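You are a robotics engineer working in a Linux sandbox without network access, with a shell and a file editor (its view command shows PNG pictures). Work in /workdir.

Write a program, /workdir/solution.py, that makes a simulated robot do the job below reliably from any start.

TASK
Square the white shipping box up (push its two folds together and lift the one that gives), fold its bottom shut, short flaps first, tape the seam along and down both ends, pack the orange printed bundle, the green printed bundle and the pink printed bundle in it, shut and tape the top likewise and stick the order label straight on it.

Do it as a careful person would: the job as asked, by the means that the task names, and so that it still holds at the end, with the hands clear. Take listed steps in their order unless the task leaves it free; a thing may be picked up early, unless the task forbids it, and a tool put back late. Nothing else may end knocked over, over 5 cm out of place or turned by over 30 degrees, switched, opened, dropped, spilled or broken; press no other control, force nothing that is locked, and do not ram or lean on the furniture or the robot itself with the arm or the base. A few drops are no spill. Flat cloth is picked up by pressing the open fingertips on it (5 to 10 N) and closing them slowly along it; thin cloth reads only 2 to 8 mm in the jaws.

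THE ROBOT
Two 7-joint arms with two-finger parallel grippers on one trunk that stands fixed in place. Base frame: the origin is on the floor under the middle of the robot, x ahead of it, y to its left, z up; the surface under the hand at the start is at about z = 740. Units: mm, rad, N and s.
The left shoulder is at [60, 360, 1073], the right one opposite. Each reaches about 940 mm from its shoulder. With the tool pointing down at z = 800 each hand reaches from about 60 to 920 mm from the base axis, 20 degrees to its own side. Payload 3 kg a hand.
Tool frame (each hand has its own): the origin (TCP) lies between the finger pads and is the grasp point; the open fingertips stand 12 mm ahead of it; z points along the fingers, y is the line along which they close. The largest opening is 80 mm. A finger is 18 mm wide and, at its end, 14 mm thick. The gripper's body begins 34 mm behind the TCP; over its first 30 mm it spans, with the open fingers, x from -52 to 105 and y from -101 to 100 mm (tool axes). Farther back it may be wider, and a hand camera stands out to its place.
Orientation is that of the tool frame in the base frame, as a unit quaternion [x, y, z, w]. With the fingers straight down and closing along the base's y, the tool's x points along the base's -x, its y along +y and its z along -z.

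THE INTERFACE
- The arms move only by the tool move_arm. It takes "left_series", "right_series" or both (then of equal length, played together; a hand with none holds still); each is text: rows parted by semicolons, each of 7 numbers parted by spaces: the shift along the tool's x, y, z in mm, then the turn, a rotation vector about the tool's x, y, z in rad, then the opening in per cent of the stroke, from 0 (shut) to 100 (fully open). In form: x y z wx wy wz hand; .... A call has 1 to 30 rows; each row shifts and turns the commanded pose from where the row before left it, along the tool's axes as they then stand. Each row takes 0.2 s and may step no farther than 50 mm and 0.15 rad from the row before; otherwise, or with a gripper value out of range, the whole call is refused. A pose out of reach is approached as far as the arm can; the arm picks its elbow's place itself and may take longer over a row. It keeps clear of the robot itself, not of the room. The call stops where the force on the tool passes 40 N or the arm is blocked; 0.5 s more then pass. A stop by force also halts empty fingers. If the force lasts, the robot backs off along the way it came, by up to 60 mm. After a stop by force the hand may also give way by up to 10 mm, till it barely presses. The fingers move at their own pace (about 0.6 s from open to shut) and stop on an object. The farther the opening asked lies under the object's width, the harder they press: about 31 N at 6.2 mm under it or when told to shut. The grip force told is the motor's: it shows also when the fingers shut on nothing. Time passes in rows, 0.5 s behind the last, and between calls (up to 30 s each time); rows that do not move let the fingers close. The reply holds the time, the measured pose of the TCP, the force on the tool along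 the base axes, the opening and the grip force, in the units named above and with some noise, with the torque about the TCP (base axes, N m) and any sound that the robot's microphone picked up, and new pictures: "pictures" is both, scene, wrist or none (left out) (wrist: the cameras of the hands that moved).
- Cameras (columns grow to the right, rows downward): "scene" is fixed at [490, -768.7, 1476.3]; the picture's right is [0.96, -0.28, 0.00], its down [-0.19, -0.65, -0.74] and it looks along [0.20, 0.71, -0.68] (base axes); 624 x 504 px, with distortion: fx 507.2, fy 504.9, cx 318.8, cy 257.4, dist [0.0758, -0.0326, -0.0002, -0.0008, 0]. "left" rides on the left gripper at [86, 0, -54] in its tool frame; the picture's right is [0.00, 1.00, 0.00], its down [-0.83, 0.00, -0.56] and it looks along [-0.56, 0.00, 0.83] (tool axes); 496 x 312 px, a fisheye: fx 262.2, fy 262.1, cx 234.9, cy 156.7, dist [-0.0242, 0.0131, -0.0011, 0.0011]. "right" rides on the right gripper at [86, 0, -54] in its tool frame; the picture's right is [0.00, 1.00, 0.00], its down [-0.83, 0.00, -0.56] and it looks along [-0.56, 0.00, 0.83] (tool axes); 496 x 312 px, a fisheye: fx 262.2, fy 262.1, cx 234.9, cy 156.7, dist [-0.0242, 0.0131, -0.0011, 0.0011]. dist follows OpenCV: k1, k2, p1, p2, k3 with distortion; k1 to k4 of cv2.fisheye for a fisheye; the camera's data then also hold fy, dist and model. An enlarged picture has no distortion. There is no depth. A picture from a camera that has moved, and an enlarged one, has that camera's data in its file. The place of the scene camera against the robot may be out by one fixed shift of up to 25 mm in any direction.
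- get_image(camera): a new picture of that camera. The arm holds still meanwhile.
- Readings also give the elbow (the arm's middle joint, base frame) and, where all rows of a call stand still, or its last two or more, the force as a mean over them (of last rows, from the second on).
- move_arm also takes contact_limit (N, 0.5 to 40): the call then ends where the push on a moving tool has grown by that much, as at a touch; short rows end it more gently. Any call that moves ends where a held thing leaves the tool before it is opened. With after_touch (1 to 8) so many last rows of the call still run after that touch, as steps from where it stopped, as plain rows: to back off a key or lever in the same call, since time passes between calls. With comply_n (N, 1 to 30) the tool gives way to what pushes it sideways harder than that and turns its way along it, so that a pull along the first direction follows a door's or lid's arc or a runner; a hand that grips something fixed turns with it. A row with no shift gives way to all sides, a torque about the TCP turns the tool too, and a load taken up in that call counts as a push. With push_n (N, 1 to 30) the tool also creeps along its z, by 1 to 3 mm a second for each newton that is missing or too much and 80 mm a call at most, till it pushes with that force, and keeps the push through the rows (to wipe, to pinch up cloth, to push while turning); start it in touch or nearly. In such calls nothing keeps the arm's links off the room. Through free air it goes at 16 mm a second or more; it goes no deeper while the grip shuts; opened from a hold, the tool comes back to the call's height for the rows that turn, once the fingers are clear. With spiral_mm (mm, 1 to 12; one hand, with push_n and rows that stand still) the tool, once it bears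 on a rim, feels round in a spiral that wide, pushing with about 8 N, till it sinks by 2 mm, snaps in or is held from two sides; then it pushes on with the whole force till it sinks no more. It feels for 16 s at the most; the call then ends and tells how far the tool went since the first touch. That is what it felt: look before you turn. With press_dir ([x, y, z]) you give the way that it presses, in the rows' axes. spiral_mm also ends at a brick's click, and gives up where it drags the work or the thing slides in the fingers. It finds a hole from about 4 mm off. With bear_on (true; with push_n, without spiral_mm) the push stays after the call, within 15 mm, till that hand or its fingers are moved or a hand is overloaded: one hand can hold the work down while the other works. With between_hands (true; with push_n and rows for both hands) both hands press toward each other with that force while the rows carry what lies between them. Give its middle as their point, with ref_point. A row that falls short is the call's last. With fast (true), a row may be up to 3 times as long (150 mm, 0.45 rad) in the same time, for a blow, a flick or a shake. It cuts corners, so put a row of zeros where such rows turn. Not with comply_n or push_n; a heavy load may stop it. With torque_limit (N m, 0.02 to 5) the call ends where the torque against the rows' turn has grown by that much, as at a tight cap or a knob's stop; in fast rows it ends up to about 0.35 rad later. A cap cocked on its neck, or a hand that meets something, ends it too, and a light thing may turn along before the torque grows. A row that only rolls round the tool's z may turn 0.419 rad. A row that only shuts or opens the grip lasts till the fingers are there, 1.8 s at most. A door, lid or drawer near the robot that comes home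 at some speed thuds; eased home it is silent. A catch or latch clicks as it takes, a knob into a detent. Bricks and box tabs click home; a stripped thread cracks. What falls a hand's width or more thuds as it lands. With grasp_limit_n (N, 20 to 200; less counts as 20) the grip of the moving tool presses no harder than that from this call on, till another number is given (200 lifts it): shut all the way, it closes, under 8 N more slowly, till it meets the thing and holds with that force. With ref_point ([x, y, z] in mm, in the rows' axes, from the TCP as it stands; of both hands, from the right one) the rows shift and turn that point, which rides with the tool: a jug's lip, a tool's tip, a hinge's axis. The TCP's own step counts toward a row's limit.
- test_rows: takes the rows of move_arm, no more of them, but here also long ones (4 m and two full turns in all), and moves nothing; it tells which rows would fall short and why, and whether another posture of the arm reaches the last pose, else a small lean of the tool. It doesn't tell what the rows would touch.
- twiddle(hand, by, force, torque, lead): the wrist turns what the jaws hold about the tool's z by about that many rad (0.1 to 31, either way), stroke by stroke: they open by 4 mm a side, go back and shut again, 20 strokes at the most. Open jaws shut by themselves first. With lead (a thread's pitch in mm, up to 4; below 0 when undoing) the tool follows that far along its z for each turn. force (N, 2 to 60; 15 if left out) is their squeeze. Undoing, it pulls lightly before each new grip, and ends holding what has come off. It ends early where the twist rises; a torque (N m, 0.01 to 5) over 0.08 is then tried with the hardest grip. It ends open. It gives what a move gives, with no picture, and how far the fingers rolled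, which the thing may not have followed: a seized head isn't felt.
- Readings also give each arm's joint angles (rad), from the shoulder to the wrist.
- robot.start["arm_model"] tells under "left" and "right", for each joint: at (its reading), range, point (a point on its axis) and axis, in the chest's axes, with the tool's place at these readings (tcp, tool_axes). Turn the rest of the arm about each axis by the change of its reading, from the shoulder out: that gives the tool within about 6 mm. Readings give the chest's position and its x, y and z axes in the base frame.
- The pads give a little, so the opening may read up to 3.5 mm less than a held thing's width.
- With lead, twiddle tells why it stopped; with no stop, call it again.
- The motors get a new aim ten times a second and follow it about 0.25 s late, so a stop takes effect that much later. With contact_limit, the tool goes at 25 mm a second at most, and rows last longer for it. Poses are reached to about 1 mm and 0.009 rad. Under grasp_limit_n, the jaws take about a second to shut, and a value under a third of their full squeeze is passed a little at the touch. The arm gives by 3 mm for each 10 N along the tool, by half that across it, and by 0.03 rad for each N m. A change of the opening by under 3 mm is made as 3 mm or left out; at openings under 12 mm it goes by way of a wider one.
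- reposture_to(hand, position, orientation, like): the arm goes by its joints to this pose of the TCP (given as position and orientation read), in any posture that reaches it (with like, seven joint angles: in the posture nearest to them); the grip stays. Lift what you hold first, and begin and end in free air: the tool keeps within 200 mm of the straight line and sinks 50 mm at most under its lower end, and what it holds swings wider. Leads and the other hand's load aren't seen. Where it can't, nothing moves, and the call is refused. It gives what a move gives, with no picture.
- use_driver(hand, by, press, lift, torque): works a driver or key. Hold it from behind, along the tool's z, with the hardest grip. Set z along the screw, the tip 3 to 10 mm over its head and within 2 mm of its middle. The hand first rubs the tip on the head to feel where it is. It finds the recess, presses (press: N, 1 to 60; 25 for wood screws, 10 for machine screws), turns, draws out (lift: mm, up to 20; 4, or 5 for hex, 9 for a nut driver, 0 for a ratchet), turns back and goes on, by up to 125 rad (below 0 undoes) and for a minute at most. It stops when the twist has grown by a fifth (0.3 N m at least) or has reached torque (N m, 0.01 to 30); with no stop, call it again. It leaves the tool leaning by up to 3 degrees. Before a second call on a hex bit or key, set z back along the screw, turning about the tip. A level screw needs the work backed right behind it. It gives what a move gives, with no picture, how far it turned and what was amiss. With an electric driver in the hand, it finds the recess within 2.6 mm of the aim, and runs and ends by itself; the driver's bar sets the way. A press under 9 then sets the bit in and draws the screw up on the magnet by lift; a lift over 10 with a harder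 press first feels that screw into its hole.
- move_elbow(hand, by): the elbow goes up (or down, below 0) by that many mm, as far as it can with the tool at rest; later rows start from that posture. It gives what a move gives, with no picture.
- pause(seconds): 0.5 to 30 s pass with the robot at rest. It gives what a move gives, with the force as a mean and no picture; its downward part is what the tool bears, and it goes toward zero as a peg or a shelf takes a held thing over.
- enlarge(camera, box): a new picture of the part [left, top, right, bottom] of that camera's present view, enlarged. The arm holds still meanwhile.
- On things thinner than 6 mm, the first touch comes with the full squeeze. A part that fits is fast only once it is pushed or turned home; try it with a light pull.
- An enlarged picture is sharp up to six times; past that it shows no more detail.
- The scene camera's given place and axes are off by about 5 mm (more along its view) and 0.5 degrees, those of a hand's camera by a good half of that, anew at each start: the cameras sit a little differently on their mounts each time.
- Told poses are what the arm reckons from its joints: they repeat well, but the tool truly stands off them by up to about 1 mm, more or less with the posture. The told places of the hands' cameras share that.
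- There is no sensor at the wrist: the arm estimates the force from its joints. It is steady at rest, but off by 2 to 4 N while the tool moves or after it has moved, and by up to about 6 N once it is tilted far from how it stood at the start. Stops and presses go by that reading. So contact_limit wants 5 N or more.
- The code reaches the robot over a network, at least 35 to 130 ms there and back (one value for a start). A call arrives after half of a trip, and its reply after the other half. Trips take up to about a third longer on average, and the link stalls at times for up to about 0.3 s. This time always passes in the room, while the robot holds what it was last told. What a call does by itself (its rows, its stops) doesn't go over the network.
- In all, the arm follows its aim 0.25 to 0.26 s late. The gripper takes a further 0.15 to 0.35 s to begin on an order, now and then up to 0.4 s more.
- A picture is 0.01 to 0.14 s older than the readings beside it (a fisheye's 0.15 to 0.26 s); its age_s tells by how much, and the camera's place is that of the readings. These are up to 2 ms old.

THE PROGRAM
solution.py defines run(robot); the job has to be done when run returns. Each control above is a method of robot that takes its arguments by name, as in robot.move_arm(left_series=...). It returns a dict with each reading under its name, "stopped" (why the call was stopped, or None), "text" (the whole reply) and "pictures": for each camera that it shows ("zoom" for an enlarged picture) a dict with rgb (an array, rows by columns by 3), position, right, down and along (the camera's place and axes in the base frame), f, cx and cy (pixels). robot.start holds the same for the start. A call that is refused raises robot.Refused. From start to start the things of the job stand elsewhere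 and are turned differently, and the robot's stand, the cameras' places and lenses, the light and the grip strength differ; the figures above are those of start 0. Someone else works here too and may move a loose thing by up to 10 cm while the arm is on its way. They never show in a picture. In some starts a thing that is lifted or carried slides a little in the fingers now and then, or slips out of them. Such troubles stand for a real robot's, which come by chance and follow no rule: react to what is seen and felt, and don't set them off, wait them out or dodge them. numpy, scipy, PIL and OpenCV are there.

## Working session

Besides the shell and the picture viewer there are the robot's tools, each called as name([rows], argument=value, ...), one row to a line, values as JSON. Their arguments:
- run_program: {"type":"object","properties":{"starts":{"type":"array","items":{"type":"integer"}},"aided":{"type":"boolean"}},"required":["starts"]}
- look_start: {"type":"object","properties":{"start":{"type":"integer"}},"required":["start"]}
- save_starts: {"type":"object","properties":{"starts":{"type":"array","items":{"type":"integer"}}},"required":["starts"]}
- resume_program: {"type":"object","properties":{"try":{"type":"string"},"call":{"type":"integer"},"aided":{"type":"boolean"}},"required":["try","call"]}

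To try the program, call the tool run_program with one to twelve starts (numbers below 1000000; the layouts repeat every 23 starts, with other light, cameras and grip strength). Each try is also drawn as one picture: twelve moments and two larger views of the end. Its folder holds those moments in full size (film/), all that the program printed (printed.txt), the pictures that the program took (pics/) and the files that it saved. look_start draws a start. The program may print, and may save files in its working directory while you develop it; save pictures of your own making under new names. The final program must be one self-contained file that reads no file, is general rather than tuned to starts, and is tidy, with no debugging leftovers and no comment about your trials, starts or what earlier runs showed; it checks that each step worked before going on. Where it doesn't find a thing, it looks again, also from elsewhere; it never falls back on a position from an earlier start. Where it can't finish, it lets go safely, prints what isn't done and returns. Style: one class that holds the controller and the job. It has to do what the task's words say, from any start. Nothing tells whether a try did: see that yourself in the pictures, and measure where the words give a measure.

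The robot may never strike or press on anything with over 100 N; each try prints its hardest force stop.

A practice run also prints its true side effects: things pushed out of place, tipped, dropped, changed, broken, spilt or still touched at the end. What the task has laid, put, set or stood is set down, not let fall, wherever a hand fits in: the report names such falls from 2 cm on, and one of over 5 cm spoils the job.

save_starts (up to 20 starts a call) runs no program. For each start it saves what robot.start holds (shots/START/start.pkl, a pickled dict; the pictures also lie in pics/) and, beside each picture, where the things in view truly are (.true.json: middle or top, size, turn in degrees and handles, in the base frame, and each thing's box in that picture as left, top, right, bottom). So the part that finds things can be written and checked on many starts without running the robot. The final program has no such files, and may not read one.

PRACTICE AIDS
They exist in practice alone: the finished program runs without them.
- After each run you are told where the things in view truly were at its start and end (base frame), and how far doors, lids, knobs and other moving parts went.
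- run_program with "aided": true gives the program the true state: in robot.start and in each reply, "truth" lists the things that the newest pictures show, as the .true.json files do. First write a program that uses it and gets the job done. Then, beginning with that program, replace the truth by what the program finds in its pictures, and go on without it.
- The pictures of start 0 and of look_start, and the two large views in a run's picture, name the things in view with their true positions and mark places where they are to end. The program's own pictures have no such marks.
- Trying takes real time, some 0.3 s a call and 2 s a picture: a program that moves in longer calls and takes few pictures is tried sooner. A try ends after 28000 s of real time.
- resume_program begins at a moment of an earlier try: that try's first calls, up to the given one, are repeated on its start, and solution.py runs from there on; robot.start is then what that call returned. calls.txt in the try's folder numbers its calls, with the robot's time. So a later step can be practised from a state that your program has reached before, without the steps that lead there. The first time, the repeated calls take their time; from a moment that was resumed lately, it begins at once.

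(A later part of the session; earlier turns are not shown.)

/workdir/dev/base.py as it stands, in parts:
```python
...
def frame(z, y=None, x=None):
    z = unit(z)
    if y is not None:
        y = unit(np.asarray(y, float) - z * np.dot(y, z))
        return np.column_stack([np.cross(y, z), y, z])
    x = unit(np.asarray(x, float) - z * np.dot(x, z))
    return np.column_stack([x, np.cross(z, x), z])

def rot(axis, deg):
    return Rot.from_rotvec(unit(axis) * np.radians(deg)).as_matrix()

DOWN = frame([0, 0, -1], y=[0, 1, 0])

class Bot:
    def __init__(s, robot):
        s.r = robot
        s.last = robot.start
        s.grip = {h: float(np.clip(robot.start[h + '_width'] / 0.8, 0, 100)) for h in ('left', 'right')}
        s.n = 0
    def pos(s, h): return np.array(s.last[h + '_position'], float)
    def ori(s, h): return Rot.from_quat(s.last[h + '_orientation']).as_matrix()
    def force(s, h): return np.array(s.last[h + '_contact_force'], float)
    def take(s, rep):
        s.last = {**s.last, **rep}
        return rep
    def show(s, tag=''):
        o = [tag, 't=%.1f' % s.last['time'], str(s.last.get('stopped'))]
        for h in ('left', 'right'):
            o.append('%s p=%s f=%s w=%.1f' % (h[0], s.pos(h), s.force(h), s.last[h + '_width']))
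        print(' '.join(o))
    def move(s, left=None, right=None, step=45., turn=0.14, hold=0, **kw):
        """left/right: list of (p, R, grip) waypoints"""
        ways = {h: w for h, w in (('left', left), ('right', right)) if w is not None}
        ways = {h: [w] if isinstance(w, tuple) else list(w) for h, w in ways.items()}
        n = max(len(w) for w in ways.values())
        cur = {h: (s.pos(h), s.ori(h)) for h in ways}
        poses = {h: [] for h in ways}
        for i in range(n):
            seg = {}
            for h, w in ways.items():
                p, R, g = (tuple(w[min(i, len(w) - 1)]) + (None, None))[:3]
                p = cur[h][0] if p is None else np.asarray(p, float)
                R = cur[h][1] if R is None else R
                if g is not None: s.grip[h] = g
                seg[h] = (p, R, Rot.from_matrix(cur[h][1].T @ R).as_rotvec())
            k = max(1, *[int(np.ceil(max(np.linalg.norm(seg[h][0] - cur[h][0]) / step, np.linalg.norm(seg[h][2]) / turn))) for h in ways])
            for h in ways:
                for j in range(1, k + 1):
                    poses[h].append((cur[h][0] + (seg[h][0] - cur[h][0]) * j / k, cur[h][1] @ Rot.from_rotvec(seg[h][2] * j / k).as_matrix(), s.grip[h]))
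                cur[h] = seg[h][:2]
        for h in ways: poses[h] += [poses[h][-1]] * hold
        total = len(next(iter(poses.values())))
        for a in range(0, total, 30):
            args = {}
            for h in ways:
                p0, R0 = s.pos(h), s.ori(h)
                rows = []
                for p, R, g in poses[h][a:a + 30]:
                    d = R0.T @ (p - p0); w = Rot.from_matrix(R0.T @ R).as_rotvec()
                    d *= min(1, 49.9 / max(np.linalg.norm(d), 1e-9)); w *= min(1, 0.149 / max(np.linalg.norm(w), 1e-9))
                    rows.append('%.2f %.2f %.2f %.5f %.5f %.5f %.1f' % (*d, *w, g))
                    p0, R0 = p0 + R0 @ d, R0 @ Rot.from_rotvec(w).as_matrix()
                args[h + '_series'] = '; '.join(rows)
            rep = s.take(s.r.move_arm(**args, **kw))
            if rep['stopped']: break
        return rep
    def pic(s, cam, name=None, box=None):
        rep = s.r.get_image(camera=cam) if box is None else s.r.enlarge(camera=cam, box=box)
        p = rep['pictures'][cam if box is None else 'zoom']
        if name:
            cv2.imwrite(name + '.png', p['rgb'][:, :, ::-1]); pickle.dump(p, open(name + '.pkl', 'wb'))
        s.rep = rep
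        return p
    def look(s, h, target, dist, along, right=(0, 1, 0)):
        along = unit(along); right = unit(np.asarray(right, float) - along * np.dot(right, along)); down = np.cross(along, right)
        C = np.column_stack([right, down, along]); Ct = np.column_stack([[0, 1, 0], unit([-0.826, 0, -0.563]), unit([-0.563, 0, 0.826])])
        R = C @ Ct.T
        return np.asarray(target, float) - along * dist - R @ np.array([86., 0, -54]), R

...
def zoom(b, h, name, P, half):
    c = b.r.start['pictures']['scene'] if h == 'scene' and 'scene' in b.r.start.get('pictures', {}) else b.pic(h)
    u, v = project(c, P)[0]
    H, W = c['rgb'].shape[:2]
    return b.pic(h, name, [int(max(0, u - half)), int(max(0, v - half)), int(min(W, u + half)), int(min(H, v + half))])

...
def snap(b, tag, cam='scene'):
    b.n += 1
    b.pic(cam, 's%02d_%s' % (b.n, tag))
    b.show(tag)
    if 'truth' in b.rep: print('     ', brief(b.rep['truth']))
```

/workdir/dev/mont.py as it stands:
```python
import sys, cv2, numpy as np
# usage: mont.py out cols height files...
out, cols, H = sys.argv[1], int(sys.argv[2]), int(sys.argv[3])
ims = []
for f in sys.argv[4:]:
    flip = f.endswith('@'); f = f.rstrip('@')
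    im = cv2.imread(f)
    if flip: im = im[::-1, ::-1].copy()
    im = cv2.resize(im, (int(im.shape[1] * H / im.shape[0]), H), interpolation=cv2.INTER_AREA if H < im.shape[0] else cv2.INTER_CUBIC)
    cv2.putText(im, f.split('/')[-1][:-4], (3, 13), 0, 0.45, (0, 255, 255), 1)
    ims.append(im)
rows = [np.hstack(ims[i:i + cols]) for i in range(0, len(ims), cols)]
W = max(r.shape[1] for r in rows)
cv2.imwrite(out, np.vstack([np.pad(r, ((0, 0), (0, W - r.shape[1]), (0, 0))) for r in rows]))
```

```bash
cd /workdir && python3 - <<'EOF'
s = open('dev/base.py').read()
a = s.index('class Bot:'); z = s.index('    def pic(')
new = '''class Bot:
    def __init__(s, robot):
        s.r = robot
        s.last = robot.start
        s.grip = {h: 0. if robot.start[h + '_gripper_force'] > 1 else float(np.clip(robot.start[h + '_width'] / 0.8, 0, 100)) for h in ('left', 'right')}
        s.cmd = {h: (s.pos(h), s.ori(h)) for h in ('left', 'right')}
        s.n = 0
    def pos(s, h): return np.array(s.last[h + '_position'], float)
    def ori(s, h): return Rot.from_quat(s.last[h + '_orientation']).as_matrix()
    def force(s, h): return np.array(s.last[h + '_contact_force'], float)
    def take(s, rep):
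        s.last = {**s.last, **rep}
        return rep
    def sync(s, *hands):
        for h in hands or ('left', 'right'): s.cmd[h] = (s.pos(h), s.ori(h))
    def show(s, tag=''):
        o = [tag, 't=%.0f' % s.last['time'], str(s.last.get('stopped') or '')[:62]]
        for h in ('left', 'right'):
            o.append('%s%s f%s w%.0f e%.0f' % (h[0].upper(), np.round(s.pos(h)).astype(int), s.force(h), s.last[h + '_width'], np.linalg.norm(s.pos(h) - s.cmd[h][0])))
        print(' '.join(' '.join(o).split()))
    def move(s, left=None, right=None, step=45., turn=0.14, hold=0, **kw):
        ways = {h: w for h, w in (('left', left), ('right', right)) if w is not None}
        ways = {h: [w] if isinstance(w, tuple) else list(w) for h, w in ways.items()}
        n = max(len(w) for w in ways.values())
        cur = {h: s.cmd[h] for h in ways}
        poses = {h: [] for h in ways}
        for i in range(n):
            seg = {}
            for h, w in ways.items():
                p, R, g = (tuple(w[min(i, len(w) - 1)]) + (None, None))[:3]
                p = cur[h][0] if p is None else np.asarray(p, float)
                R = cur[h][1] if R is None else R
                if g is not None: s.grip[h] = g
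                seg[h] = (p, R, Rot.from_matrix(cur[h][1].T @ R).as_rotvec())
            k = max(1, *[int(np.ceil(max(np.linalg.norm(seg[h][0] - cur[h][0]) / step, np.linalg.norm(seg[h][2]) / turn))) for h in ways])
            for h in ways:
                for j in range(1, k + 1):
                    poses[h].append((cur[h][0] + (seg[h][0] - cur[h][0]) * j / k, cur[h][1] @ Rot.from_rotvec(seg[h][2] * j / k).as_matrix(), s.grip[h]))
                cur[h] = seg[h][:2]
        for h in ways: poses[h] += [poses[h][-1]] * hold
        total = len(next(iter(poses.values())))
        for a in range(0, total, 30):
            args = {}
            for h in ways:
                p0, R0 = s.cmd[h]
                rows = []
                for p, R, g in poses[h][a:a + 30]:
                    d = R0.T @ (p - p0); w = Rot.from_matrix(R0.T @ R).as_rotvec()
                    rows.append('%.3f %.3f %.3f %.6f %.6f %.6f %.1f' % (*d, *w, g))
                    p0, R0 = p, R
                s.cmd[h] = (p0, R0)
                args[h + '_series'] = '; '.join(rows)
            rep = s.take(s.r.move_arm(**args, **kw))
            tail = rep['text'].split('chest axes')[-1].split('\\n')[1:]
            if tail and not rep['stopped']: print('   note:', ' '.join(tail)[:300])
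            if rep['stopped']:
                s.sync(*ways)
                break
        return rep
    def repost(s, h, p, R, like=None):
        kw = {} if like is None else dict(like=list(map(float, like)))
        rep = s.take(s.r.reposture_to(hand=h, position=list(map(float, p)), orientation=list(map(float, Rot.from_matrix(R).as_quat())), **kw))
        s.sync(h)
        return rep
'''
open('dev/base.py', 'w').write(s[:a] + new + s[z:])
EOF
cat > dev/e1.py <<'EOF'
def run(robot):
    b = Bot(robot)
    RL = frame([0, 0, -1], x=[0, 1, 0]); RR = frame([0, 0, -1], x=[0, -1, 0])
    b.move(left=([703, 60, 850], RL, 60), right=([620, -245, 880], RR, 0)); b.show()
    b.move(left=([703, 60, 775], RL))
    b.move(left=([703, 60, 750], RL), contact_limit=5, step=3); b.show('touch')
    z = b.pos('left')[2] - 1
    b.move(left=[([703, 60, z],), ([643, 68, z],)], step=8); snap(b, 'drag')
    b.move(left=[([643, 68, 800],), ([630, 228, 800], RL, 0), ([630, 228, 754],)], right=[([630, -236, 800],), (None,), ([630, -236, 754],)]); snap(b, 'down')
    b.move(left=([630, 221, 754],), right=([630, -225, 754],), step=2, hold=2); snap(b, 'push')
    B = np.array([630, -57, 743.])
    for th in [5, 10, 20, 30, 45]:
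        t = np.radians(th)
        b.move(right=(B + [0, -160 * np.cos(t) - 7, 160 * np.sin(t) + 5],), step=5, hold=2); snap(b, 'th%d' % th)
    b.move(right=(b.cmd['right'][0] + [0, -30, 60],), step=20, hold=2); snap(b, 'free')
    robot.pause(seconds=5); snap(b, 'later')
EOF
cat dev/base.py dev/e1.py > solution.py
```

```text
(no output)
```

run_program(starts=[0], aided=true)

```text
start 0: the program ran to its end; ended at 32 s after 23 calls; force stops 0; side effects: none; picture: runs/005_start0/film.png
truly, at the start (base frame, mm): white shipping box middle [703.0, 70.0, 742.0], turned -90.0 degrees; orange printed bundle middle [728.0, 265.0, 754.0], turned 1.0 degrees; white shipping box inside top [663.0, 70.0, 823.0], turned -90.0 degrees; green printed bundle middle [734.0, 340.0, 754.0], turned -1.0 degrees; pink printed bundle middle [692.0, 502.0, 754.0], turned 147.0 degrees; order label middle [773.0, -465.0, 815.0], turned -90.0 degrees; white shipping box right bottom flap middle [621.0, -145.0, 745.0], turned to -0.0 degrees (shut 90.0, open 0.0); white shipping box right wall middle [703.0, -145.0, 745.0], turned to 2.0 degrees (shut 90.0, open 0.0); red tape gun middle [742.0, -326.0, 769.0], turned 2.0 degrees; white shipping box back bottom flap middle [617.0, -90.0, 751.0], turned to 0.0 degrees (shut 90.0, open 0.0); white shipping box back wall middle [703.0, -90.0, 751.0], turned to 178.0 degrees (shut 90.0, open 0.0); white shipping box right top flap middle [785.0, -145.0, 745.0], turned to -0.0 degrees (shut 90.0, open 0.0); white shipping box back top flap middle [789.0, -90.0, 751.0], turned to 0.0 degrees (shut 90.0, open 0.0); white shipping box left bottom flap middle [621.0, 125.0, 748.0], turned to 0.0 degrees (shut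 90.0, open 0.0); label feeder middle [799.0, -465.0, 777.0], turned -90.0 degrees; white shipping box left wall middle [703.0, 125.0, 748.0], turned to 2.0 degrees (shut 90.0, open 0.0)
truly, at the end (base frame, mm): white shipping box middle [676.0, 76.0, 742.0], turned -85.0 degrees; orange printed bundle middle [728.0, 267.0, 754.0], turned 0.0 degrees; white shipping box inside top [637.0, 72.0, 824.0], turned -85.0 degrees; green printed bundle middle [734.0, 340.0, 754.0], turned -1.0 degrees; pink printed bundle middle [692.0, 502.0, 754.0], turned 147.0 degrees; order label middle [773.0, -465.0, 815.0], turned -90.0 degrees; white shipping box left wall middle [671.0, 131.0, 748.0], turned to 2.0 degrees (shut 90.0, open 0.0); white shipping box left bottom flap middle [589.0, 123.0, 748.0], turned to 0.2 degrees (shut 90.0, open 0.0); white shipping box left top flap middle [753.0, 138.0, 748.0], turned to 0.1 degrees (shut 90.0, open 0.0); white shipping box front bottom flap middle [590.0, 68.0, 742.0], turned to 0.1 degrees (shut 90.0, open 0.0); white shipping box right bottom flap middle [614.0, -146.0, 745.0], turned to 0.0 degrees (shut 90.0, open 0.0); white shipping box front top flap middle [762.0, 84.0, 742.0], turned to -0.1 degrees (shut 90.0, open 0.0); white shipping box right wall middle [696.0, -138.0, 745.0], turned to 2.0 degrees (shut 90.0, open 0.0); white shipping box back bottom flap middle [605.0, -91.0, 751.0], turned to 0.2 degrees (shut 90.0, open 0.0); white shipping box back wall middle [691.0, -83.0, 751.0], turned to 178.0 degrees (shut 90.0, open 0.0); red tape gun middle [742.0, -326.0, 769.0], turned 2.0 degrees
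truly, parts that move: white shipping box right bottom flap turns from 90 (shut) to 0 (open) degrees: -0 at the start, -0.1 to -0 on the way, 0 at the end; white shipping box right wall turns from 90 (shut) to 0 (open) degrees: 2 at the start, 2 to 2 on the way, 2 at the end; white shipping box back bottom flap turns from 90 (shut) to 0 (open) degrees: 0 at the start, 0 to 0.2 on the way, 0.2 at the end; white shipping box back wall turns from 90 (shut) to 0 (open) degrees: 178 at the start, 178 to 178 on the way, 178 at the end; white shipping box right top flap turns from 90 (shut) to 0 (open) degrees: -0 at the start, -0 to -0 on the way, -0 at the end; white shipping box back top flap turns from 90 (shut) to 0 (open) degrees: 0 at the start, 0 to 0 on the way, 0 at the end; white shipping box left bottom flap turns from 90 (shut) to 0 (open) degrees: 0 at the start, 0 to 0.3 on the way, 0.2 at the end; white shipping box left wall turns from 90 (shut) to 0 (open) degrees: 2 at the start, 2 to 2 on the way, 2 at the end
t=4 L[703 61 849] f[0. 0.3 1. ] w48 e1 R[ 620 -244 880] f[-0.2 -0.6 -0.6] w0 e1
touch t=7 stopped in row 5 (left hand): the force on the tool changed by L[704 60 765] f[-0.8 0.7 1.3] w48 e0 R[ 620 -245 880] f[-0.1 -0.7 -0.4] w0 e0
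drag t=10 L[643 68 765] f[1.1 0.6 3.8] w48 e1 R[ 620 -245 880] f[ 0. -0.7 -0.6] w0 e0
      BOX[673, 76, 742] y-85 t0 Bw=178 bbf=0 btf=0 fbf=0 ftf=0 lbf=0 ltf=0 lw=2 rbf=-0 rw=2
down t=12 L[630 228 755] f[-0.7 0.1 0. ] w0 e1 R[ 630 -236 755] f[1. 0. 0.5] w0 e1
      BOX[673, 76, 742] y-84 t0 Bw=178 bbf=0 fbf=0 ftf=0 lbf=0 ltf=0 lw=2 rbf=-0 rtf=-0
push t=14 L[630 222 754] f[ 1.3 3.8 -0.5] w0 e1 R[ 630 -226 754] f[ 1. -3.9 0.6] w0 e1
      BOX[675, 81, 742] y-85 t0 Bw=178 bbf=0 fbf=0 lbf=0 ltf=0 lw=2 rbf=-0 rtf=-0 rw=2
th5 t=16 L[630 222 754] f[ 1.1 4.9 -0.4] w0 e2 R[ 630 -225 762] f[ 0.7 -4.4 0.4] w0 e2
      BOX[675, 81, 744] y-85 t1 Bw=178 bbf=0 fbf=0 lbf=0 ltf=0 lw=2 rbf=-0 rtf=-0 rw=2
th10 t=17 L[630 223 754] f[ 1. 6.4 -0.3] w0 e2 R[ 630 -224 775] f[ 0.9 -7. 0.4] w0 e2
      BOX[675, 82, 749] y-85 t3 Bw=178 bbf=0 fbf=0 lbf=0 ltf=0 lw=2 rbf=-0 rtf=-0 rw=2
th20 t=19 L[630 225 754] f[0.3 8.9 0.1] w0 e4 R[ 630 -219 803] f[-0.6 -9.3 0.3] w0 e5
      BOX[675, 85, 757] y-85 t7 Bw=178 bbf=-0 fbf=0 lbf=0 ltf=0 lw=2 rbf=-0 rtf=-0 rw=2
th30 t=22 L[631 229 754] f[ 0.3 16.1 0.6] w0 e8 R[ 631 -211 829] f[ -0.7 -17.8 1.4] w0 e9
      BOX[676, 90, 765] y-85 t10 Bw=178 bbf=-0 fbf=0 lbf=0 ltf=0 lw=2 rbf=-0 rtf=-0 rw=2
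th45 t=24 L[631 236 754] f[ 0.6 30.4 1.3] w0 e15 R[ 633 -195 865] f[ -0.9 -37.8 8.5] w0 e19
      BOX[677, 100, 777] y-85 t15 Bw=178 bbf=-0 fbf=0 ftf=0 lbf=0 ltf=0 lw=2 rbf=-0 rtf=-0 rw=2
free t=26 L[630 220 754] f[-0.1 2.5 -0.3] w0 e1 R[ 630 -207 921] f[ 1.9 -0.6 0.2] w0 e1
      BOX[676, 76, 742] y-85 t0 Bw=178 bbf=0 fbf=0 ftf=-0 lbf=0 ltf=0 lw=2 rbf=0 rw=2
later t=26 L[630 220 754] f[-0.1 2.5 -0.3] w0 e1 R[ 630 -207 921] f[ 1.9 -0.6 0.2] w0 e1
      BOX[676, 76, 742] y-85 t0 Bw=178 bbf=0 fbf=0 ftf=-0 lbf=0 ltf=0 lw=2 rbf=0 rw=2
```

```bash
cd /workdir && cat > dev/e1.py <<'EOF'
def run(robot):
    b = Bot(robot)
    RL = rot([0, 0, 1], 5) @ frame([0, 0, -1], x=[0, 1, 0]); RR = rot([0, 0, 1], -35) @ DOWN
    u = np.array([-np.sin(np.radians(5)), np.cos(np.radians(5)), 0])
    A = np.array([661, 210.5, 754]); C = np.array([698.7, -218, 754])
    up = np.array([0, 0, 1.])
    b.move(left=[(b.pos('left') + 40 * up,), (A + 17 * u + 46 * up, RL, 0), (A + 17 * u,)], right=[(None,), (C - 26 * u + 80 * up, RR, 0), (C - 26 * u,)]); snap(b, 'down')
    zoom(b, 'scene', 'zC', [690, -218, 748], 45)
    for i in range(12):
        b.move(left=(b.cmd['left'][0] - (3 if i < 3 else 2) * u,), right=(b.cmd['right'][0] + 3 * u,), step=2, hold=1); snap(b, 'push')
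        if abs(b.force('right')[1]) > 33: break
    zoom(b, 'scene', 'zC2', [690, -218, 748], 45)
    zoom(b, 'right', 'zC3', b.pos('right'), 90)
EOF
cat dev/base.py dev/e1.py > solution.py; cat runs/005_start0/calls.txt | head -8
```

```text
1 3.8 s move_arm
2 5.6 s move_arm
3 7.2 s move_arm
4 9.6 s move_arm
5 9.6 s get_image
6 11.8 s move_arm
7 11.8 s get_image
8 14.0 s move_arm
```

resume_program(try="005_start0", call=5, aided=true)

```text
start 0: the program ran to its end; ended at 28 s after 28 calls; force stops 0; side effects: order box is still touched; order box right is still touched; order box back is still touched; order box left is still touched; picture: runs/006_start0/film.png
truly, at the start (base frame, mm): white shipping box middle [703.0, 70.0, 742.0], turned -90.0 degrees; orange printed bundle middle [728.0, 265.0, 754.0], turned 1.0 degrees; white shipping box inside top [663.0, 70.0, 823.0], turned -90.0 degrees; green printed bundle middle [734.0, 340.0, 754.0], turned -1.0 degrees; pink printed bundle middle [692.0, 502.0, 754.0], turned 147.0 degrees; order label middle [773.0, -465.0, 815.0], turned -90.0 degrees; white shipping box right bottom flap middle [621.0, -145.0, 745.0], turned to -0.0 degrees (shut 90.0, open 0.0); white shipping box right wall middle [703.0, -145.0, 745.0], turned to 2.0 degrees (shut 90.0, open 0.0); red tape gun middle [742.0, -326.0, 769.0], turned 2.0 degrees; white shipping box back bottom flap middle [617.0, -90.0, 751.0], turned to 0.0 degrees (shut 90.0, open 0.0); white shipping box back wall middle [703.0, -90.0, 751.0], turned to 178.0 degrees (shut 90.0, open 0.0); white shipping box right top flap middle [785.0, -145.0, 745.0], turned to -0.0 degrees (shut 90.0, open 0.0); white shipping box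 back top flap middle [789.0, -90.0, 751.0], turned to 0.0 degrees (shut 90.0, open 0.0); white shipping box left bottom flap middle [621.0, 125.0, 748.0], turned to 0.0 degrees (shut 90.0, open 0.0); label feeder middle [799.0, -465.0, 777.0], turned -90.0 degrees; white shipping box left wall middle [703.0, 125.0, 748.0], turned to 2.0 degrees (shut 90.0, open 0.0)
truly, at the end (base frame, mm): white shipping box middle [674.0, 76.0, 742.0], turned -85.0 degrees; orange printed bundle middle [728.0, 265.0, 754.0], turned 1.0 degrees; white shipping box inside top [635.0, 73.0, 823.0], turned -85.0 degrees; green printed bundle middle [734.0, 340.0, 754.0], turned -1.0 degrees; pink printed bundle middle [692.0, 502.0, 754.0], turned 147.0 degrees; order label middle [773.0, -465.0, 815.0], turned -90.0 degrees; white shipping box left wall middle [669.0, 131.0, 748.0], turned to 2.0 degrees (shut 90.0, open 0.0); red tape gun middle [742.0, -326.0, 769.0], turned 2.0 degrees; white shipping box left top flap middle [751.0, 139.0, 748.0], turned to 0.0 degrees (shut 90.0, open 0.0); white shipping box left bottom flap middle [587.0, 124.0, 748.0], turned to 0.3 degrees (shut 90.0, open 0.0); white shipping box right bottom flap middle [612.0, -145.0, 745.0], turned to -0.0 degrees (shut 90.0, open 0.0); white shipping box right top flap middle [776.0, -130.0, 745.0], turned to -0.0 degrees (shut 90.0, open 0.0); white shipping box back wall middle [689.0, -83.0, 751.0], turned to 178.0 degrees (shut 90.0, open 0.0); white shipping box front top flap middle [760.0, 84.0, 742.0], turned to 0.0 degrees (shut 90.0, open 0.0); white shipping box front bottom flap middle [588.0, 69.0, 742.0], turned to 0.1 degrees (shut 90.0, open 0.0); white shipping box back bottom flap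 middle [603.0, -91.0, 751.0], turned to 0.0 degrees (shut 90.0, open 0.0)
truly, parts that move: white shipping box right bottom flap turns from 90 (shut) to 0 (open) degrees: -0 at the start, -0 to -0 on the way, -0 at the end; white shipping box right wall turns from 90 (shut) to 0 (open) degrees: 2 at the start, 2 to 2 on the way, 2 at the end; white shipping box back bottom flap turns from 90 (shut) to 0 (open) degrees: 0 at the start, 0 to 0 on the way, 0 at the end; white shipping box back wall turns from 90 (shut) to 0 (open) degrees: 178 at the start, 178 to 178 on the way, 178 at the end; white shipping box right top flap turns from 90 (shut) to 0 (open) degrees: -0 at the start, -0 to -0 on the way, -0 at the end; white shipping box back top flap turns from 90 (shut) to 0 (open) degrees: 0 at the start, 0 to 0 on the way, 0 at the end; white shipping box left bottom flap turns from 90 (shut) to 0 (open) degrees: 0 at the start, 0 to 0.3 on the way, 0.3 at the end; white shipping box left wall turns from 90 (shut) to 0 (open) degrees: 2 at the start, 2 to 2 on the way, 2 at the end
down t=14 L[659 227 753] f[ 0.3 0.1 -0.5] w0 e1 R[ 701 -244 754] f[ 0. -0.8 -0.2] w0 e0
      BOX[673, 76, 742] y-84 t0 Bw=178 bbf=0 fbf=0 ftf=0 lbf=0 ltf=0 lw=2 rbf=-0 rtf=-0
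push t=16 L[660 224 754] f[ 0.1 1.2 -0.3] w0 e1 R[ 701 -241 754] f[ 0. -0.7 0.4] w0 e1
      BOX[673, 76, 742] y-84 t0 Bw=178 bbf=0 fbf=0 ftf=0 lbf=0 ltf=0 lw=2 rbf=-0 rtf=-0
push t=17 L[660 221 754] f[ 0.1 2.2 -0.3] w0 e0 R[ 701 -238 754] f[ 0.2 -1.3 0.2] w0 e0
      BOX[673, 76, 742] y-84 t0 Bw=178 bbf=0 fbf=0 ftf=0 lbf=0 ltf=0 lw=2 rbf=-0 rtf=-0
push t=18 L[660 218 754] f[-0.7 2.5 0. ] w0 e1 R[ 700 -236 754] f[-0.3 -1.8 0.1] w0 e1
      BOX[673, 74, 742] y-84 t0 Bw=178 bbf=0 fbf=0 ftf=0 lbf=0 ltf=0 lw=2 rbf=-0 rtf=-0
push t=19 L[661 218 754] f[-1.3 7.2 0.3] w0 e2 R[ 701 -235 754] f[-0.1 -7.1 0.3] w0 e3
      BOX[673, 75, 742] y-85 t0 Bw=178 bbf=0 fbf=0 ftf=0 lbf=0 ltf=0 lw=2 rbf=-0 rtf=-0
push t=20 L[661 218 754] f[-1.4 11.2 0.6] w0 e4 R[ 700 -234 754] f[ 0.3 -10.4 0.6] w0 e5
      BOX[673, 75, 742] y-85 t0 Bw=178 bbf=0 fbf=0 ftf=0 lbf=0 ltf=0 lw=2 rbf=-0 rtf=-0
push t=22 L[661 218 754] f[-1.5 14.9 1. ] w0 e6 R[ 700 -234 754] f[ 0.9 -15. 0.8] w0 e8
      BOX[673, 75, 742] y-85 t0 Bw=178 bbf=0 fbf=0 ftf=0 lbf=0 ltf=0 lw=2 rbf=-0 rtf=-0
push t=23 L[661 219 754] f[-2.5 19. 1.7] w0 e8 R[ 700 -233 754] f[ 0.8 -18.9 1.1] w0 e10
      BOX[673, 75, 742] y-85 t0 Bw=178 bbf=0 fbf=0 ftf=0 lbf=0 ltf=0 lw=2 rbf=-0 rtf=-0
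push t=24 L[662 219 754] f[-3.5 23.3 2.3] w0 e11 R[ 700 -233 754] f[ 1.3 -24.3 1.4] w0 e13
      BOX[674, 76, 742] y-85 t0 Bw=178 bbf=0 fbf=0 ftf=0 lbf=0 ltf=0 lw=2 rbf=-0 rtf=-0
push t=25 L[662 219 754] f[-3.3 28. 2.7] w0 e13 R[ 700 -232 754] f[ 1.7 -28.3 1.7] w0 e15
      BOX[674, 76, 742] y-85 t0 Bw=178 bbf=0 fbf=0 ftf=0 lbf=0 ltf=0 lw=2 rbf=-0 rtf=-0
push t=27 L[663 219 754] f[-4.3 31.9 3.4] w0 e15 R[ 700 -232 754] f[ 2. -32. 2.] w0 e18
      BOX[674, 76, 742] y-85 t0 Bw=178 bbf=0 fbf=0 ftf=0 lbf=0 ltf=0 lw=2 rbf=-0 rtf=-0
push t=28 L[663 220 754] f[-4.6 35.1 4. ] w0 e17 R[ 700 -231 754] f[ 2.6 -37.5 2.1] w0 e20
      BOX[674, 76, 742] y-85 t0 Bw=178 bbf=0 fbf=0 ftf=0 lbf=0 ltf=0 lw=2 rbf=-0 rtf=-0
```

```bash
cd /workdir/runs/006_start0; python3 /workdir/dev/mont.py /tmp/m.png 2 480 zC.png zC2.png zC3.png s13_push.png; ls
```

```text
calls.txt
film
film.png
pics
printed.txt
s01_down.pkl
s01_down.png
s02_push.pkl
s02_push.png
s03_push.pkl
s03_push.png
s04_push.pkl
s04_push.png
s05_push.pkl
s05_push.png
s06_push.pkl
s06_push.png
s07_push.pkl
s07_push.png
s08_push.pkl
s08_push.png
s09_push.pkl
s09_push.png
s10_push.pkl
s10_push.png
s11_push.pkl
s11_push.png
s12_push.pkl
s12_push.png
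solution.py
zC.pkl
zC.png
zC2.pkl
zC2.png
zC3.pkl
zC3.png[ WARN:0@0.034] global loadsave.cpp:275 findDecoder imread_('s13_push.png'): can't open/read file: check file path/integrity
Traceback (most recent call last):
  File "/workdir/dev/mont.py", line 9, in <module>
    im = cv2.resize(im, (int(im.shape[1] * H / im.shape[0]), H), interpolation=cv2.INTER_AREA if H < im.shape[0] else cv2.INTER_CUBIC)
                             ^^^^^^^^
AttributeError: 'NoneType' object has no attribute 'shape'
```

View /tmp/m.png

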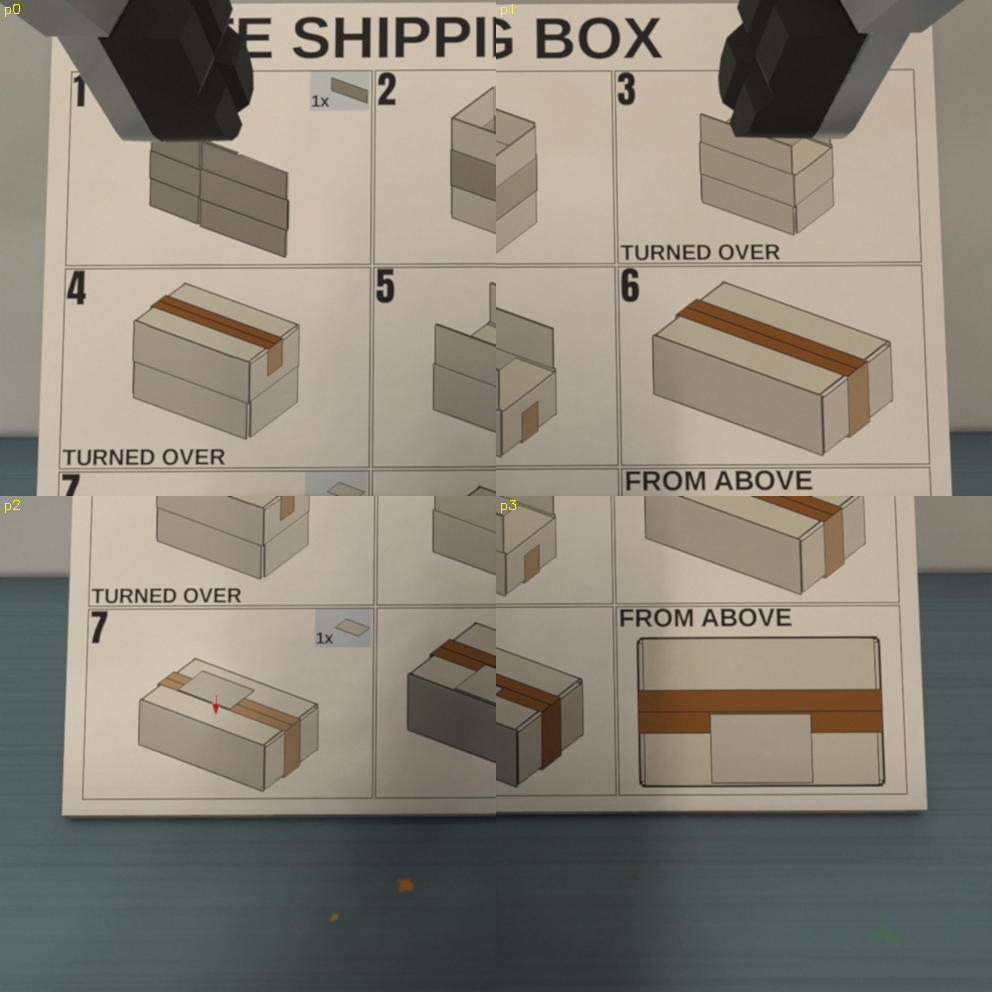

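```bash
cd /workdir/runs/006_start0; python3 /workdir/dev/mont.py /tmp/m.png 3 420 zC.png zC2.png zC3.png
```

```text
(no output)
```

View /tmp/m.png

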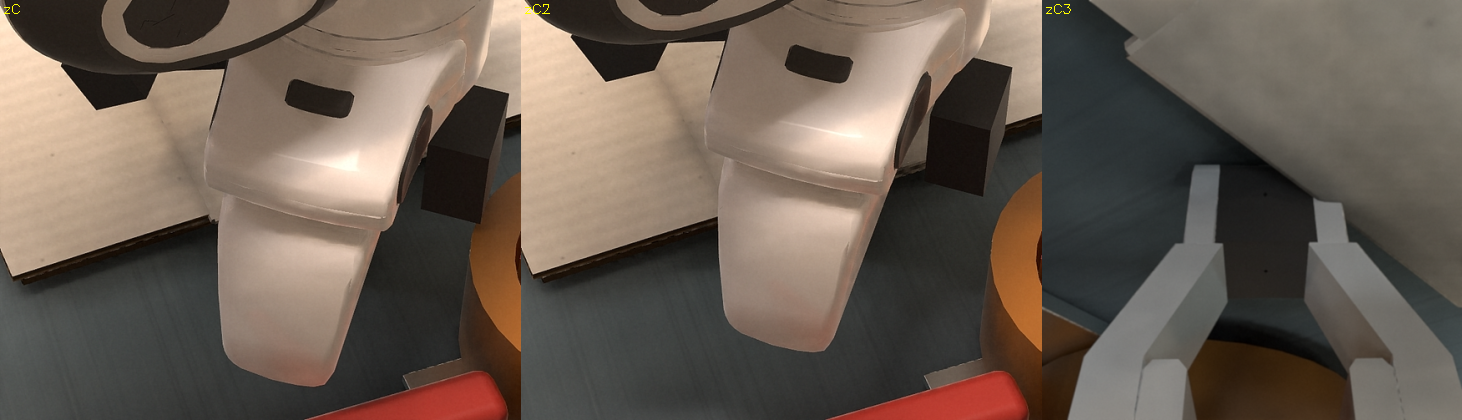

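```bash
cd /workdir && cat > dev/e1.py <<'EOF'
def run(robot):
    b = Bot(robot)
    RL = rot([0, 0, 1], 5) @ frame([0, 0, -1], x=[0, 1, 0]); RR = rot([0, 0, 1], 5) @ DOWN
    u = np.array([-np.sin(np.radians(5)), np.cos(np.radians(5)), 0])
    A = np.array([661, 210.5, 754]); C = np.array([675, -220, 754])
    up = np.array([0, 0, 1.])
    b.move(left=[(b.pos('left') + 40 * up,), (A + 17 * u + 46 * up, RL, 0), (A + 17 * u,)], right=[(None,), (C - 26 * u + 80 * up, RR, 0), (C - 26 * u,)]); snap(b, 'down')
    b.move(left=(A - 3 * u,), right=(C - 4 * u,), step=3, hold=1); snap(b, 'push')
    for h in [5, 10, 15, 25, 35, 50]:
        b.move(right=(C - 4 * u + h * up + h * h / 860 * u,), step=3, hold=1); snap(b, 'lift')
    for k in range(4):
        b.move(right=(b.cmd['right'][0] + 4 * u,), step=3, hold=1); snap(b, 'more')
        if abs(b.force('right')[1]) > 34: break
    zoom(b, 'right', 'zC3', b.pos('right'), 90)
    zoom(b, 'left', 'zA3', b.pos('left'), 90)
EOF
cat dev/base.py dev/e1.py > solution.py
```

```text
(no output)
```

resume_program(try="005_start0", call=5, aided=true)

```text
start 0: the program ran to its end; ended at 30 s after 28 calls; force stops 0; side effects: order box right is still touched; order box back is still touched; order box left is still touched; picture: runs/007_start0/film.png
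truly, at the start (base frame, mm): white shipping box middle [703.0, 70.0, 742.0], turned -90.0 degrees; orange printed bundle middle [728.0, 265.0, 754.0], turned 1.0 degrees; white shipping box inside top [663.0, 70.0, 823.0], turned -90.0 degrees; green printed bundle middle [734.0, 340.0, 754.0], turned -1.0 degrees; pink printed bundle middle [692.0, 502.0, 754.0], turned 147.0 degrees; order label middle [773.0, -465.0, 815.0], turned -90.0 degrees; white shipping box right bottom flap middle [621.0, -145.0, 745.0], turned to -0.0 degrees (shut 90.0, open 0.0); white shipping box right wall middle [703.0, -145.0, 745.0], turned to 2.0 degrees (shut 90.0, open 0.0); red tape gun middle [742.0, -326.0, 769.0], turned 2.0 degrees; white shipping box back bottom flap middle [617.0, -90.0, 751.0], turned to 0.0 degrees (shut 90.0, open 0.0); white shipping box back wall middle [703.0, -90.0, 751.0], turned to 178.0 degrees (shut 90.0, open 0.0); white shipping box right top flap middle [785.0, -145.0, 745.0], turned to -0.0 degrees (shut 90.0, open 0.0); white shipping box back top flap middle [789.0, -90.0, 751.0], turned to 0.0 degrees (shut 90.0, open 0.0); white shipping box left bottom flap middle [621.0, 125.0, 748.0], turned to 0.0 degrees (shut 90.0, open 0.0); label feeder middle [799.0, -465.0, 777.0], turned -90.0 degrees; white shipping box left wall middle [703.0, 125.0, 748.0], turned to 2.0 degrees (shut 90.0, open 0.0)
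truly, at the end (base frame, mm): orange printed bundle middle [728.0, 265.0, 754.0], turned 1.0 degrees; green printed bundle middle [734.0, 340.0, 754.0], turned -1.0 degrees; pink printed bundle middle [692.0, 502.0, 754.0], turned 147.0 degrees; order label middle [773.0, -465.0, 815.0], turned -90.0 degrees; white shipping box left wall middle [669.0, 137.0, 775.0], turned to 22.0 degrees (shut 90.0, open 0.0); white shipping box right wall middle [694.0, -133.0, 772.0], turned to 22.0 degrees (shut 90.0, open 0.0); white shipping box right bottom flap middle [612.0, -141.0, 772.0], turned to -0.0 degrees (shut 90.0, open 0.0); white shipping box left top flap middle [751.0, 145.0, 775.0], turned to 0.0 degrees (shut 90.0, open 0.0); white shipping box left bottom flap middle [587.0, 130.0, 775.0], turned to 0.3 degrees (shut 90.0, open 0.0); red tape gun middle [742.0, -326.0, 769.0], turned 2.0 degrees; white shipping box right top flap middle [776.0, -125.0, 772.0], turned to -0.0 degrees (shut 90.0, open 0.0); white shipping box back wall middle [688.0, -71.0, 806.0], turned to 158.0 degrees (shut 90.0, open 0.0); white shipping box back bottom flap middle [603.0, -80.0, 806.0], turned to 0.0 degrees (shut 90.0, open 0.0); white shipping box front bottom flap middle [588.0, 68.0, 742.0], turned to 0.1 degrees (shut 90.0, open 0.0); white shipping box back top flap middle [774.0, -63.0, 806.0], turned to 0.0 degrees (shut 90.0, open 0.0); label feeder middle [799.0, -465.0, 777.0], turned -90.0 degrees
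truly, parts that move: white shipping box right bottom flap turns from 90 (shut) to 0 (open) degrees: -0 at the start, -0 to -0 on the way, -0 at the end; white shipping box right wall turns from 90 (shut) to 0 (open) degrees: 2 at the start, 2 to 22 on the way, 22 at the end; white shipping box back bottom flap turns from 90 (shut) to 0 (open) degrees: 0 at the start, 0 to 0 on the way, 0 at the end; white shipping box back wall turns from 90 (shut) to 0 (open) degrees: 178 at the start, 158 to 178 on the way, 158 at the end; white shipping box right top flap turns from 90 (shut) to 0 (open) degrees: -0 at the start, -0 to -0 on the way, -0 at the end; white shipping box back top flap turns from 90 (shut) to 0 (open) degrees: 0 at the start, 0 to 0 on the way, 0 at the end; white shipping box left bottom flap turns from 90 (shut) to 0 (open) degrees: 0 at the start, 0 to 0.3 on the way, 0.3 at the end; white shipping box left wall turns from 90 (shut) to 0 (open) degrees: 2 at the start, 2 to 22 on the way, 22 at the end
down t=13 L[660 227 754] f[1. 0.1 0.5] w0 e1 R[ 678 -246 753] f[ 0.3 -0.3 -0.1] w0 e1
      BOX[673, 76, 742] y-84 t0 Bw=178 bbf=0 fbf=0 ftf=0 lbf=0 ltf=0 lw=2 rbf=-0 rtf=-0
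push t=16 L[662 218 754] f[-0.8 20.8 1.1] w0 e10 R[ 677 -235 754] f[ 0.8 -20.1 1.7] w0 e11
      BOX[674, 74, 742] y-85 t0 Bw=178 bbf=0 fbf=0 ftf=0 lbf=0 ltf=0 lw=2 rbf=-0 rtf=-0
lift t=17 L[662 218 754] f[-0.6 20.6 1. ] w0 e10 R[ 676 -234 758] f[ 1. -20.4 0.5] w0 e10
      BOX[673, 74, 742] y-85 t0 Bw=176 bbf=0 fbf=0 ftf=0 lbf=0 ltf=0 lw=4 rbf=-0 rtf=-0
lift t=18 L[662 218 754] f[-0.6 20.6 1. ] w0 e10 R[ 676 -234 764] f[ 0.3 -20.4 0.5] w0 e10
      BOX[673, 74, 742] y-85 t0 Bw=174 bbf=0 fbf=0 ftf=0 lbf=0 ltf=0 lw=6 rbf=-0 rtf=-0
lift t=19 L[662 217 754] f[-0.9 20.6 1. ] w0 e10 R[ 676 -233 768] f[ -0.5 -19.9 0.5] w0 e10
      BOX[674, 74, 742] y-85 t0 Bw=173 bbf=0 fbf=0 ftf=0 lbf=0 ltf=0 lw=7 rbf=-0 rtf=-0
lift t=21 L[662 216 754] f[-0.5 19.6 0.7] w0 e9 R[ 676 -233 778] f[ 0. -18. 1.5] w0 e10
      BOX[674, 73, 742] y-85 t0 Bw=169 bbf=0 fbf=0 ftf=0 lbf=0 ltf=0 lw=11 rbf=-0 rtf=-0
lift t=23 L[662 216 754] f[-0.4 19. 0.5] w0 e9 R[ 677 -231 789] f[ 0.4 -18. 1.1] w0 e9
      BOX[674, 73, 742] y-85 t0 Bw=165 bbf=0 fbf=0 ftf=0 lbf=0 ltf=0 lw=15 rbf=-0 rtf=-0
lift t=25 L[662 214 754] f[-0.2 15.9 0.3] w0 e7 R[ 676 -228 805] f[ 0.6 -15.4 1.9] w0 e7
      BOX[674, 71, 742] y-85 t0 Bw=159 bbf=0 fbf=0 ftf=0 lbf=0 ltf=0 lw=21 rbf=-0 rtf=-0
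more t=26 L[662 215 754] f[-0.4 16.9 0.4] w0 e7 R[ 677 -227 806] f[ 0.2 -20.3 4.1] w0 e10
      BOX[674, 71, 742] y-85 t0 Bw=159 bbf=0 fbf=0 ftf=0 lbf=0 ltf=0 lw=21 rbf=-0 rtf=-0
more t=27 L[662 217 754] f[-0.5 19.5 0.7] w0 e9 R[ 676 -224 807] f[ 0. -24.3 6.5] w0 e12
      BOX[674, 73, 742] y-85 t0 Bw=158 bbf=0 fbf=0 ftf=0 lbf=0 ltf=0 lw=22 rbf=-0 rtf=-0
more t=28 L[662 218 754] f[-0.6 21.5 0.9] w0 e11 R[ 677 -223 808] f[ 0.7 -27.4 7.7] w0 e14
      BOX[674, 74, 742] y-84 t0 Bw=158 bbf=0 fbf=0 ftf=0 lbf=0 ltf=0 lw=22 rbf=-0 rtf=-0
more t=30 L[663 220 754] f[-0.6 24.8 1.2] w0 e12 R[ 676 -221 808] f[ 0.8 -30.7 9.2] w0 e16
      BOX[674, 76, 742] y-85 t0 Bw=158 bbf=0 fbf=0 ftf=0 lbf=0 ltf=0 lw=22 rbf=-0 rtf=-0
```

```bash
cd /workdir && sed -n 14,22p runs/007_start0/calls.txt && cat > dev/e1.py <<'EOF'
def run(robot):
    b = Bot(robot)
    RL = rot([0, 0, 1], 5) @ frame([0, 0, -1], x=[0, 1, 0]); RR = rot([0, 0, 1], 5) @ DOWN
    u = np.array([-np.sin(np.radians(5)), np.cos(np.radians(5)), 0])
    A = np.array([661, 210.5, 754]); C = np.array([675, -220, 754])
    up = np.array([0, 0, 1.])
    b.cmd['left'] = (A - 3 * u, RL); b.cmd['right'] = (C - 4 * u + 50 * up + 50 * 50 / 860 * u, RR)
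    def arc(th, pre=0):
        t = np.radians(th)
        return C + (-19 + pre + 160 * (1 - np.cos(t))) * u + (160 * np.sin(t) - 7) * up
    b.move(left=(A + 1 * u,), right=(arc(21, 4),), step=4, hold=1); snap(b, 'ease')
    for th in [30, 40]:
        b.move(right=[(arc(t, 4),) for t in (th - 5, th)], step=6, hold=2); snap(b, 'th%d' % th)
    b.move(right=(b.cmd['right'][0] - 8 * u,), step=2, hold=2); snap(b, 'off8')
    b.move(right=(b.cmd['right'][0] - 8 * u,), step=2, hold=2); snap(b, 'off16')
    b.move(right=(b.cmd['right'][0] - 30 * u,), step=5, hold=2); snap(b, 'off46')
    b.take(robot.pause(seconds=10)); snap(b, 'later')
EOF
cat dev/base.py dev/e1.py > solution.py
```

```text
14 19.3 s move_arm
15 19.3 s get_image
16 20.9 s move_arm
17 21.0 s get_image
18 22.6 s move_arm
19 22.6 s get_image
20 24.6 s move_arm
21 24.6 s get_image
22 25.8 s move_arm
```

resume_program(try="007_start0", call=21, aided=true)

```text
start 0: the program ran to its end; ended at 47 s after 14 calls; force stops 0; side effects: none; picture: runs/008_start0/film.png
truly, at the start (base frame, mm): white shipping box middle [703.0, 70.0, 742.0], turned -90.0 degrees; orange printed bundle middle [728.0, 265.0, 754.0], turned 1.0 degrees; white shipping box inside top [663.0, 70.0, 823.0], turned -90.0 degrees; green printed bundle middle [734.0, 340.0, 754.0], turned -1.0 degrees; pink printed bundle middle [692.0, 502.0, 754.0], turned 147.0 degrees; order label middle [773.0, -465.0, 815.0], turned -90.0 degrees; white shipping box right bottom flap middle [621.0, -145.0, 745.0], turned to -0.0 degrees (shut 90.0, open 0.0); white shipping box right wall middle [703.0, -145.0, 745.0], turned to 2.0 degrees (shut 90.0, open 0.0); red tape gun middle [742.0, -326.0, 769.0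], turned 2.0 degrees; white shipping box back bottom flap middle [617.0, -90.0, 751.0], turned to 0.0 degrees (shut 90.0, open 0.0); white shipping box back wall middle [703.0, -90.0, 751.0], turned to 178.0 degrees (shut 90.0, open 0.0); white shipping box right top flap middle [785.0, -145.0, 745.0], turned to -0.0 degrees (shut 90.0, open 0.0); white shipping box back top flap middle [789.0, -90.0, 751.0], turned to 0.0 degrees (shut 90.0, open 0.0); white shipping box left bottom flap middle [621.0, 125.0, 748.0], turned to 0.0 degrees (shut 90.0, open 0.0); label feeder middle [799.0, -465.0, 777.0], turned -90.0 degrees; white shipping box left wall middle [703.0, 125.0, 748.0], turned to 2.0 degrees (shut 90.0, open 0.0)
truly, at the end (base frame, mm): white shipping box middle [673.0, 66.0, 742.0], turned -84.0 degrees; orange printed bundle middle [728.0, 265.0, 754.0], turned 1.0 degrees; white shipping box inside top [634.0, 62.0, 823.0], turned -84.0 degrees; green printed bundle middle [734.0, 340.0, 754.0], turned -1.0 degrees; pink printed bundle middle [692.0, 502.0, 754.0], turned 147.0 degrees; order label middle [773.0, -465.0, 815.0], turned -90.0 degrees; white shipping box left wall middle [668.0, 121.0, 755.0], turned to 6.6 degrees (shut 90.0, open 0.0); white shipping box left top flap middle [750.0, 129.0, 755.0], turned to 0.0 degrees (shut 90.0, open 0.0); white shipping box left bottom flap middle [586.0, 113.0, 755.0], turned to 0.3 degrees (shut 90.0, open 0.0); white shipping box right wall middle [694.0, -148.0, 751.0], turned to 6.6 degrees (shut 90.0, open 0.0); red tape gun middle [742.0, -326.0, 769.0], turned 2.0 degrees; white shipping box right bottom flap middle [612.0, -156.0, 751.0], turned to -0.0 degrees (shut 90.0, open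 0.0); white shipping box front top flap middle [759.0, 74.0, 742.0], turned to 0.0 degrees (shut 90.0, open 0.0); white shipping box front bottom flap middle [587.0, 57.0, 742.0], turned to 0.0 degrees (shut 90.0, open 0.0); white shipping box back wall middle [689.0, -93.0, 764.0], turned to 173.4 degrees (shut 90.0, open 0.0); white shipping box right top flap middle [776.0, -140.0, 751.0], turned to -0.0 degrees (shut 90.0, open 0.0)
truly, parts that move: white shipping box right bottom flap turns from 90 (shut) to 0 (open) degrees: -0 at the start, -0 to -0 on the way, -0 at the end; white shipping box right wall turns from 90 (shut) to 0 (open) degrees: 2 at the start, 2 to 20.8 on the way, 6.6 at the end; white shipping box back bottom flap turns from 90 (shut) to 0 (open) degrees: 0 at the start, 0 to 0 on the way, 0 at the end; white shipping box back wall turns from 90 (shut) to 0 (open) degrees: 178 at the start, 139.6 to 178 on the way, 173.4 at the end; white shipping box right top flap turns from 90 (shut) to 0 (open) degrees: -0 at the start, -0 to -0 on the way, -0 at the end; white shipping box back top flap turns from 90 (shut) to 0 (open) degrees: 0 at the start, 0 to 0 on the way, 0 at the end; white shipping box left bottom flap turns from 90 (shut) to 0 (open) degrees: 0 at the start, 0 to 0.3 on the way, 0.3 at the end; white shipping box left wall turns from 90 (shut) to 0 (open) degrees: 2 at the start, 2 to 40.4 on the way, 6.6 at the end
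ease t=26 L[662 215 754] f[ 0.1 9.2 -0.1] w0 e3 R[ 676 -228 805] f[ 0.7 -10.5 0.6] w0 e4
      BOX[673, 70, 742] y-85 t0 Bw=159 bbf=0 fbf=0 ftf=0 lbf=0 ltf=0 lw=21 rbf=-0 rtf=-0
th30 t=28 L[662 215 754] f[ 0.1 9.7 -0.4] w0 e4 R[ 675 -218 828] f[-0.4 -9.6 2.1] w0 e4
      BOX[674, 71, 742] y-85 t0 Bw=150 bbf=0 fbf=0 ftf=0 lbf=0 ltf=0 lw=30 rbf=-0 rtf=-0
th40 t=30 L[661 215 754] f[-0.2 10.4 -0.7] w0 e4 R[ 674 -202 852] f[-0.9 -8.1 3.3] w0 e5
      BOX[673, 70, 742] y-84 t0 Bw=140 bbf=0 fbf=0 ftf=0 lbf=0 ltf=0 lw=40 rbf=-0 rtf=-0
off8 t=32 L[661 212 754] f[ 0.3 5.3 -1.4] w0 e1 R[ 674 -207 850] f[-0.1 -3.2 0.6] w0 e2
      BOX[673, 67, 742] y-84 t0 Bw=140 bbf=0 fbf=0 ftf=0 lbf=0 ltf=0 lw=40 rbf=-0 rtf=-0
off16 t=34 L[661 211 754] f[ 0. 3.1 -1.1] w0 e1 R[ 675 -214 850] f[-0.3 -0.8 -0.5] w0 e0
      BOX[673, 66, 745] y-84 t1 Bw=145 bbf=0 fbf=0 ftf=0 lbf=0 ltf=0 lw=35 rbf=-0 rtf=-0
off46 t=36 L[661 210 754] f[ 0.1 1.5 -0.5] w0 e1 R[ 677 -244 850] f[ 0.5 -0.5 0.1] w0 e0
      BOX[673, 66, 742] y-84 t0 Bw=173 fbf=0 ftf=0 lbf=0 ltf=0 lw=7 rbf=-0 rtf=-0 rw=7
later t=47 L[661 210 754] f[ 0. 1.5 -0.6] w0 e1 R[ 677 -244 850] f[ 0.5 -0.5 0.1] w0 e0
      BOX[673, 66, 742] y-84 t0 Bw=173 fbf=0 ftf=0 lbf=0 ltf=0 lw=7 rbf=-0 rtf=-0 rw=7
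```

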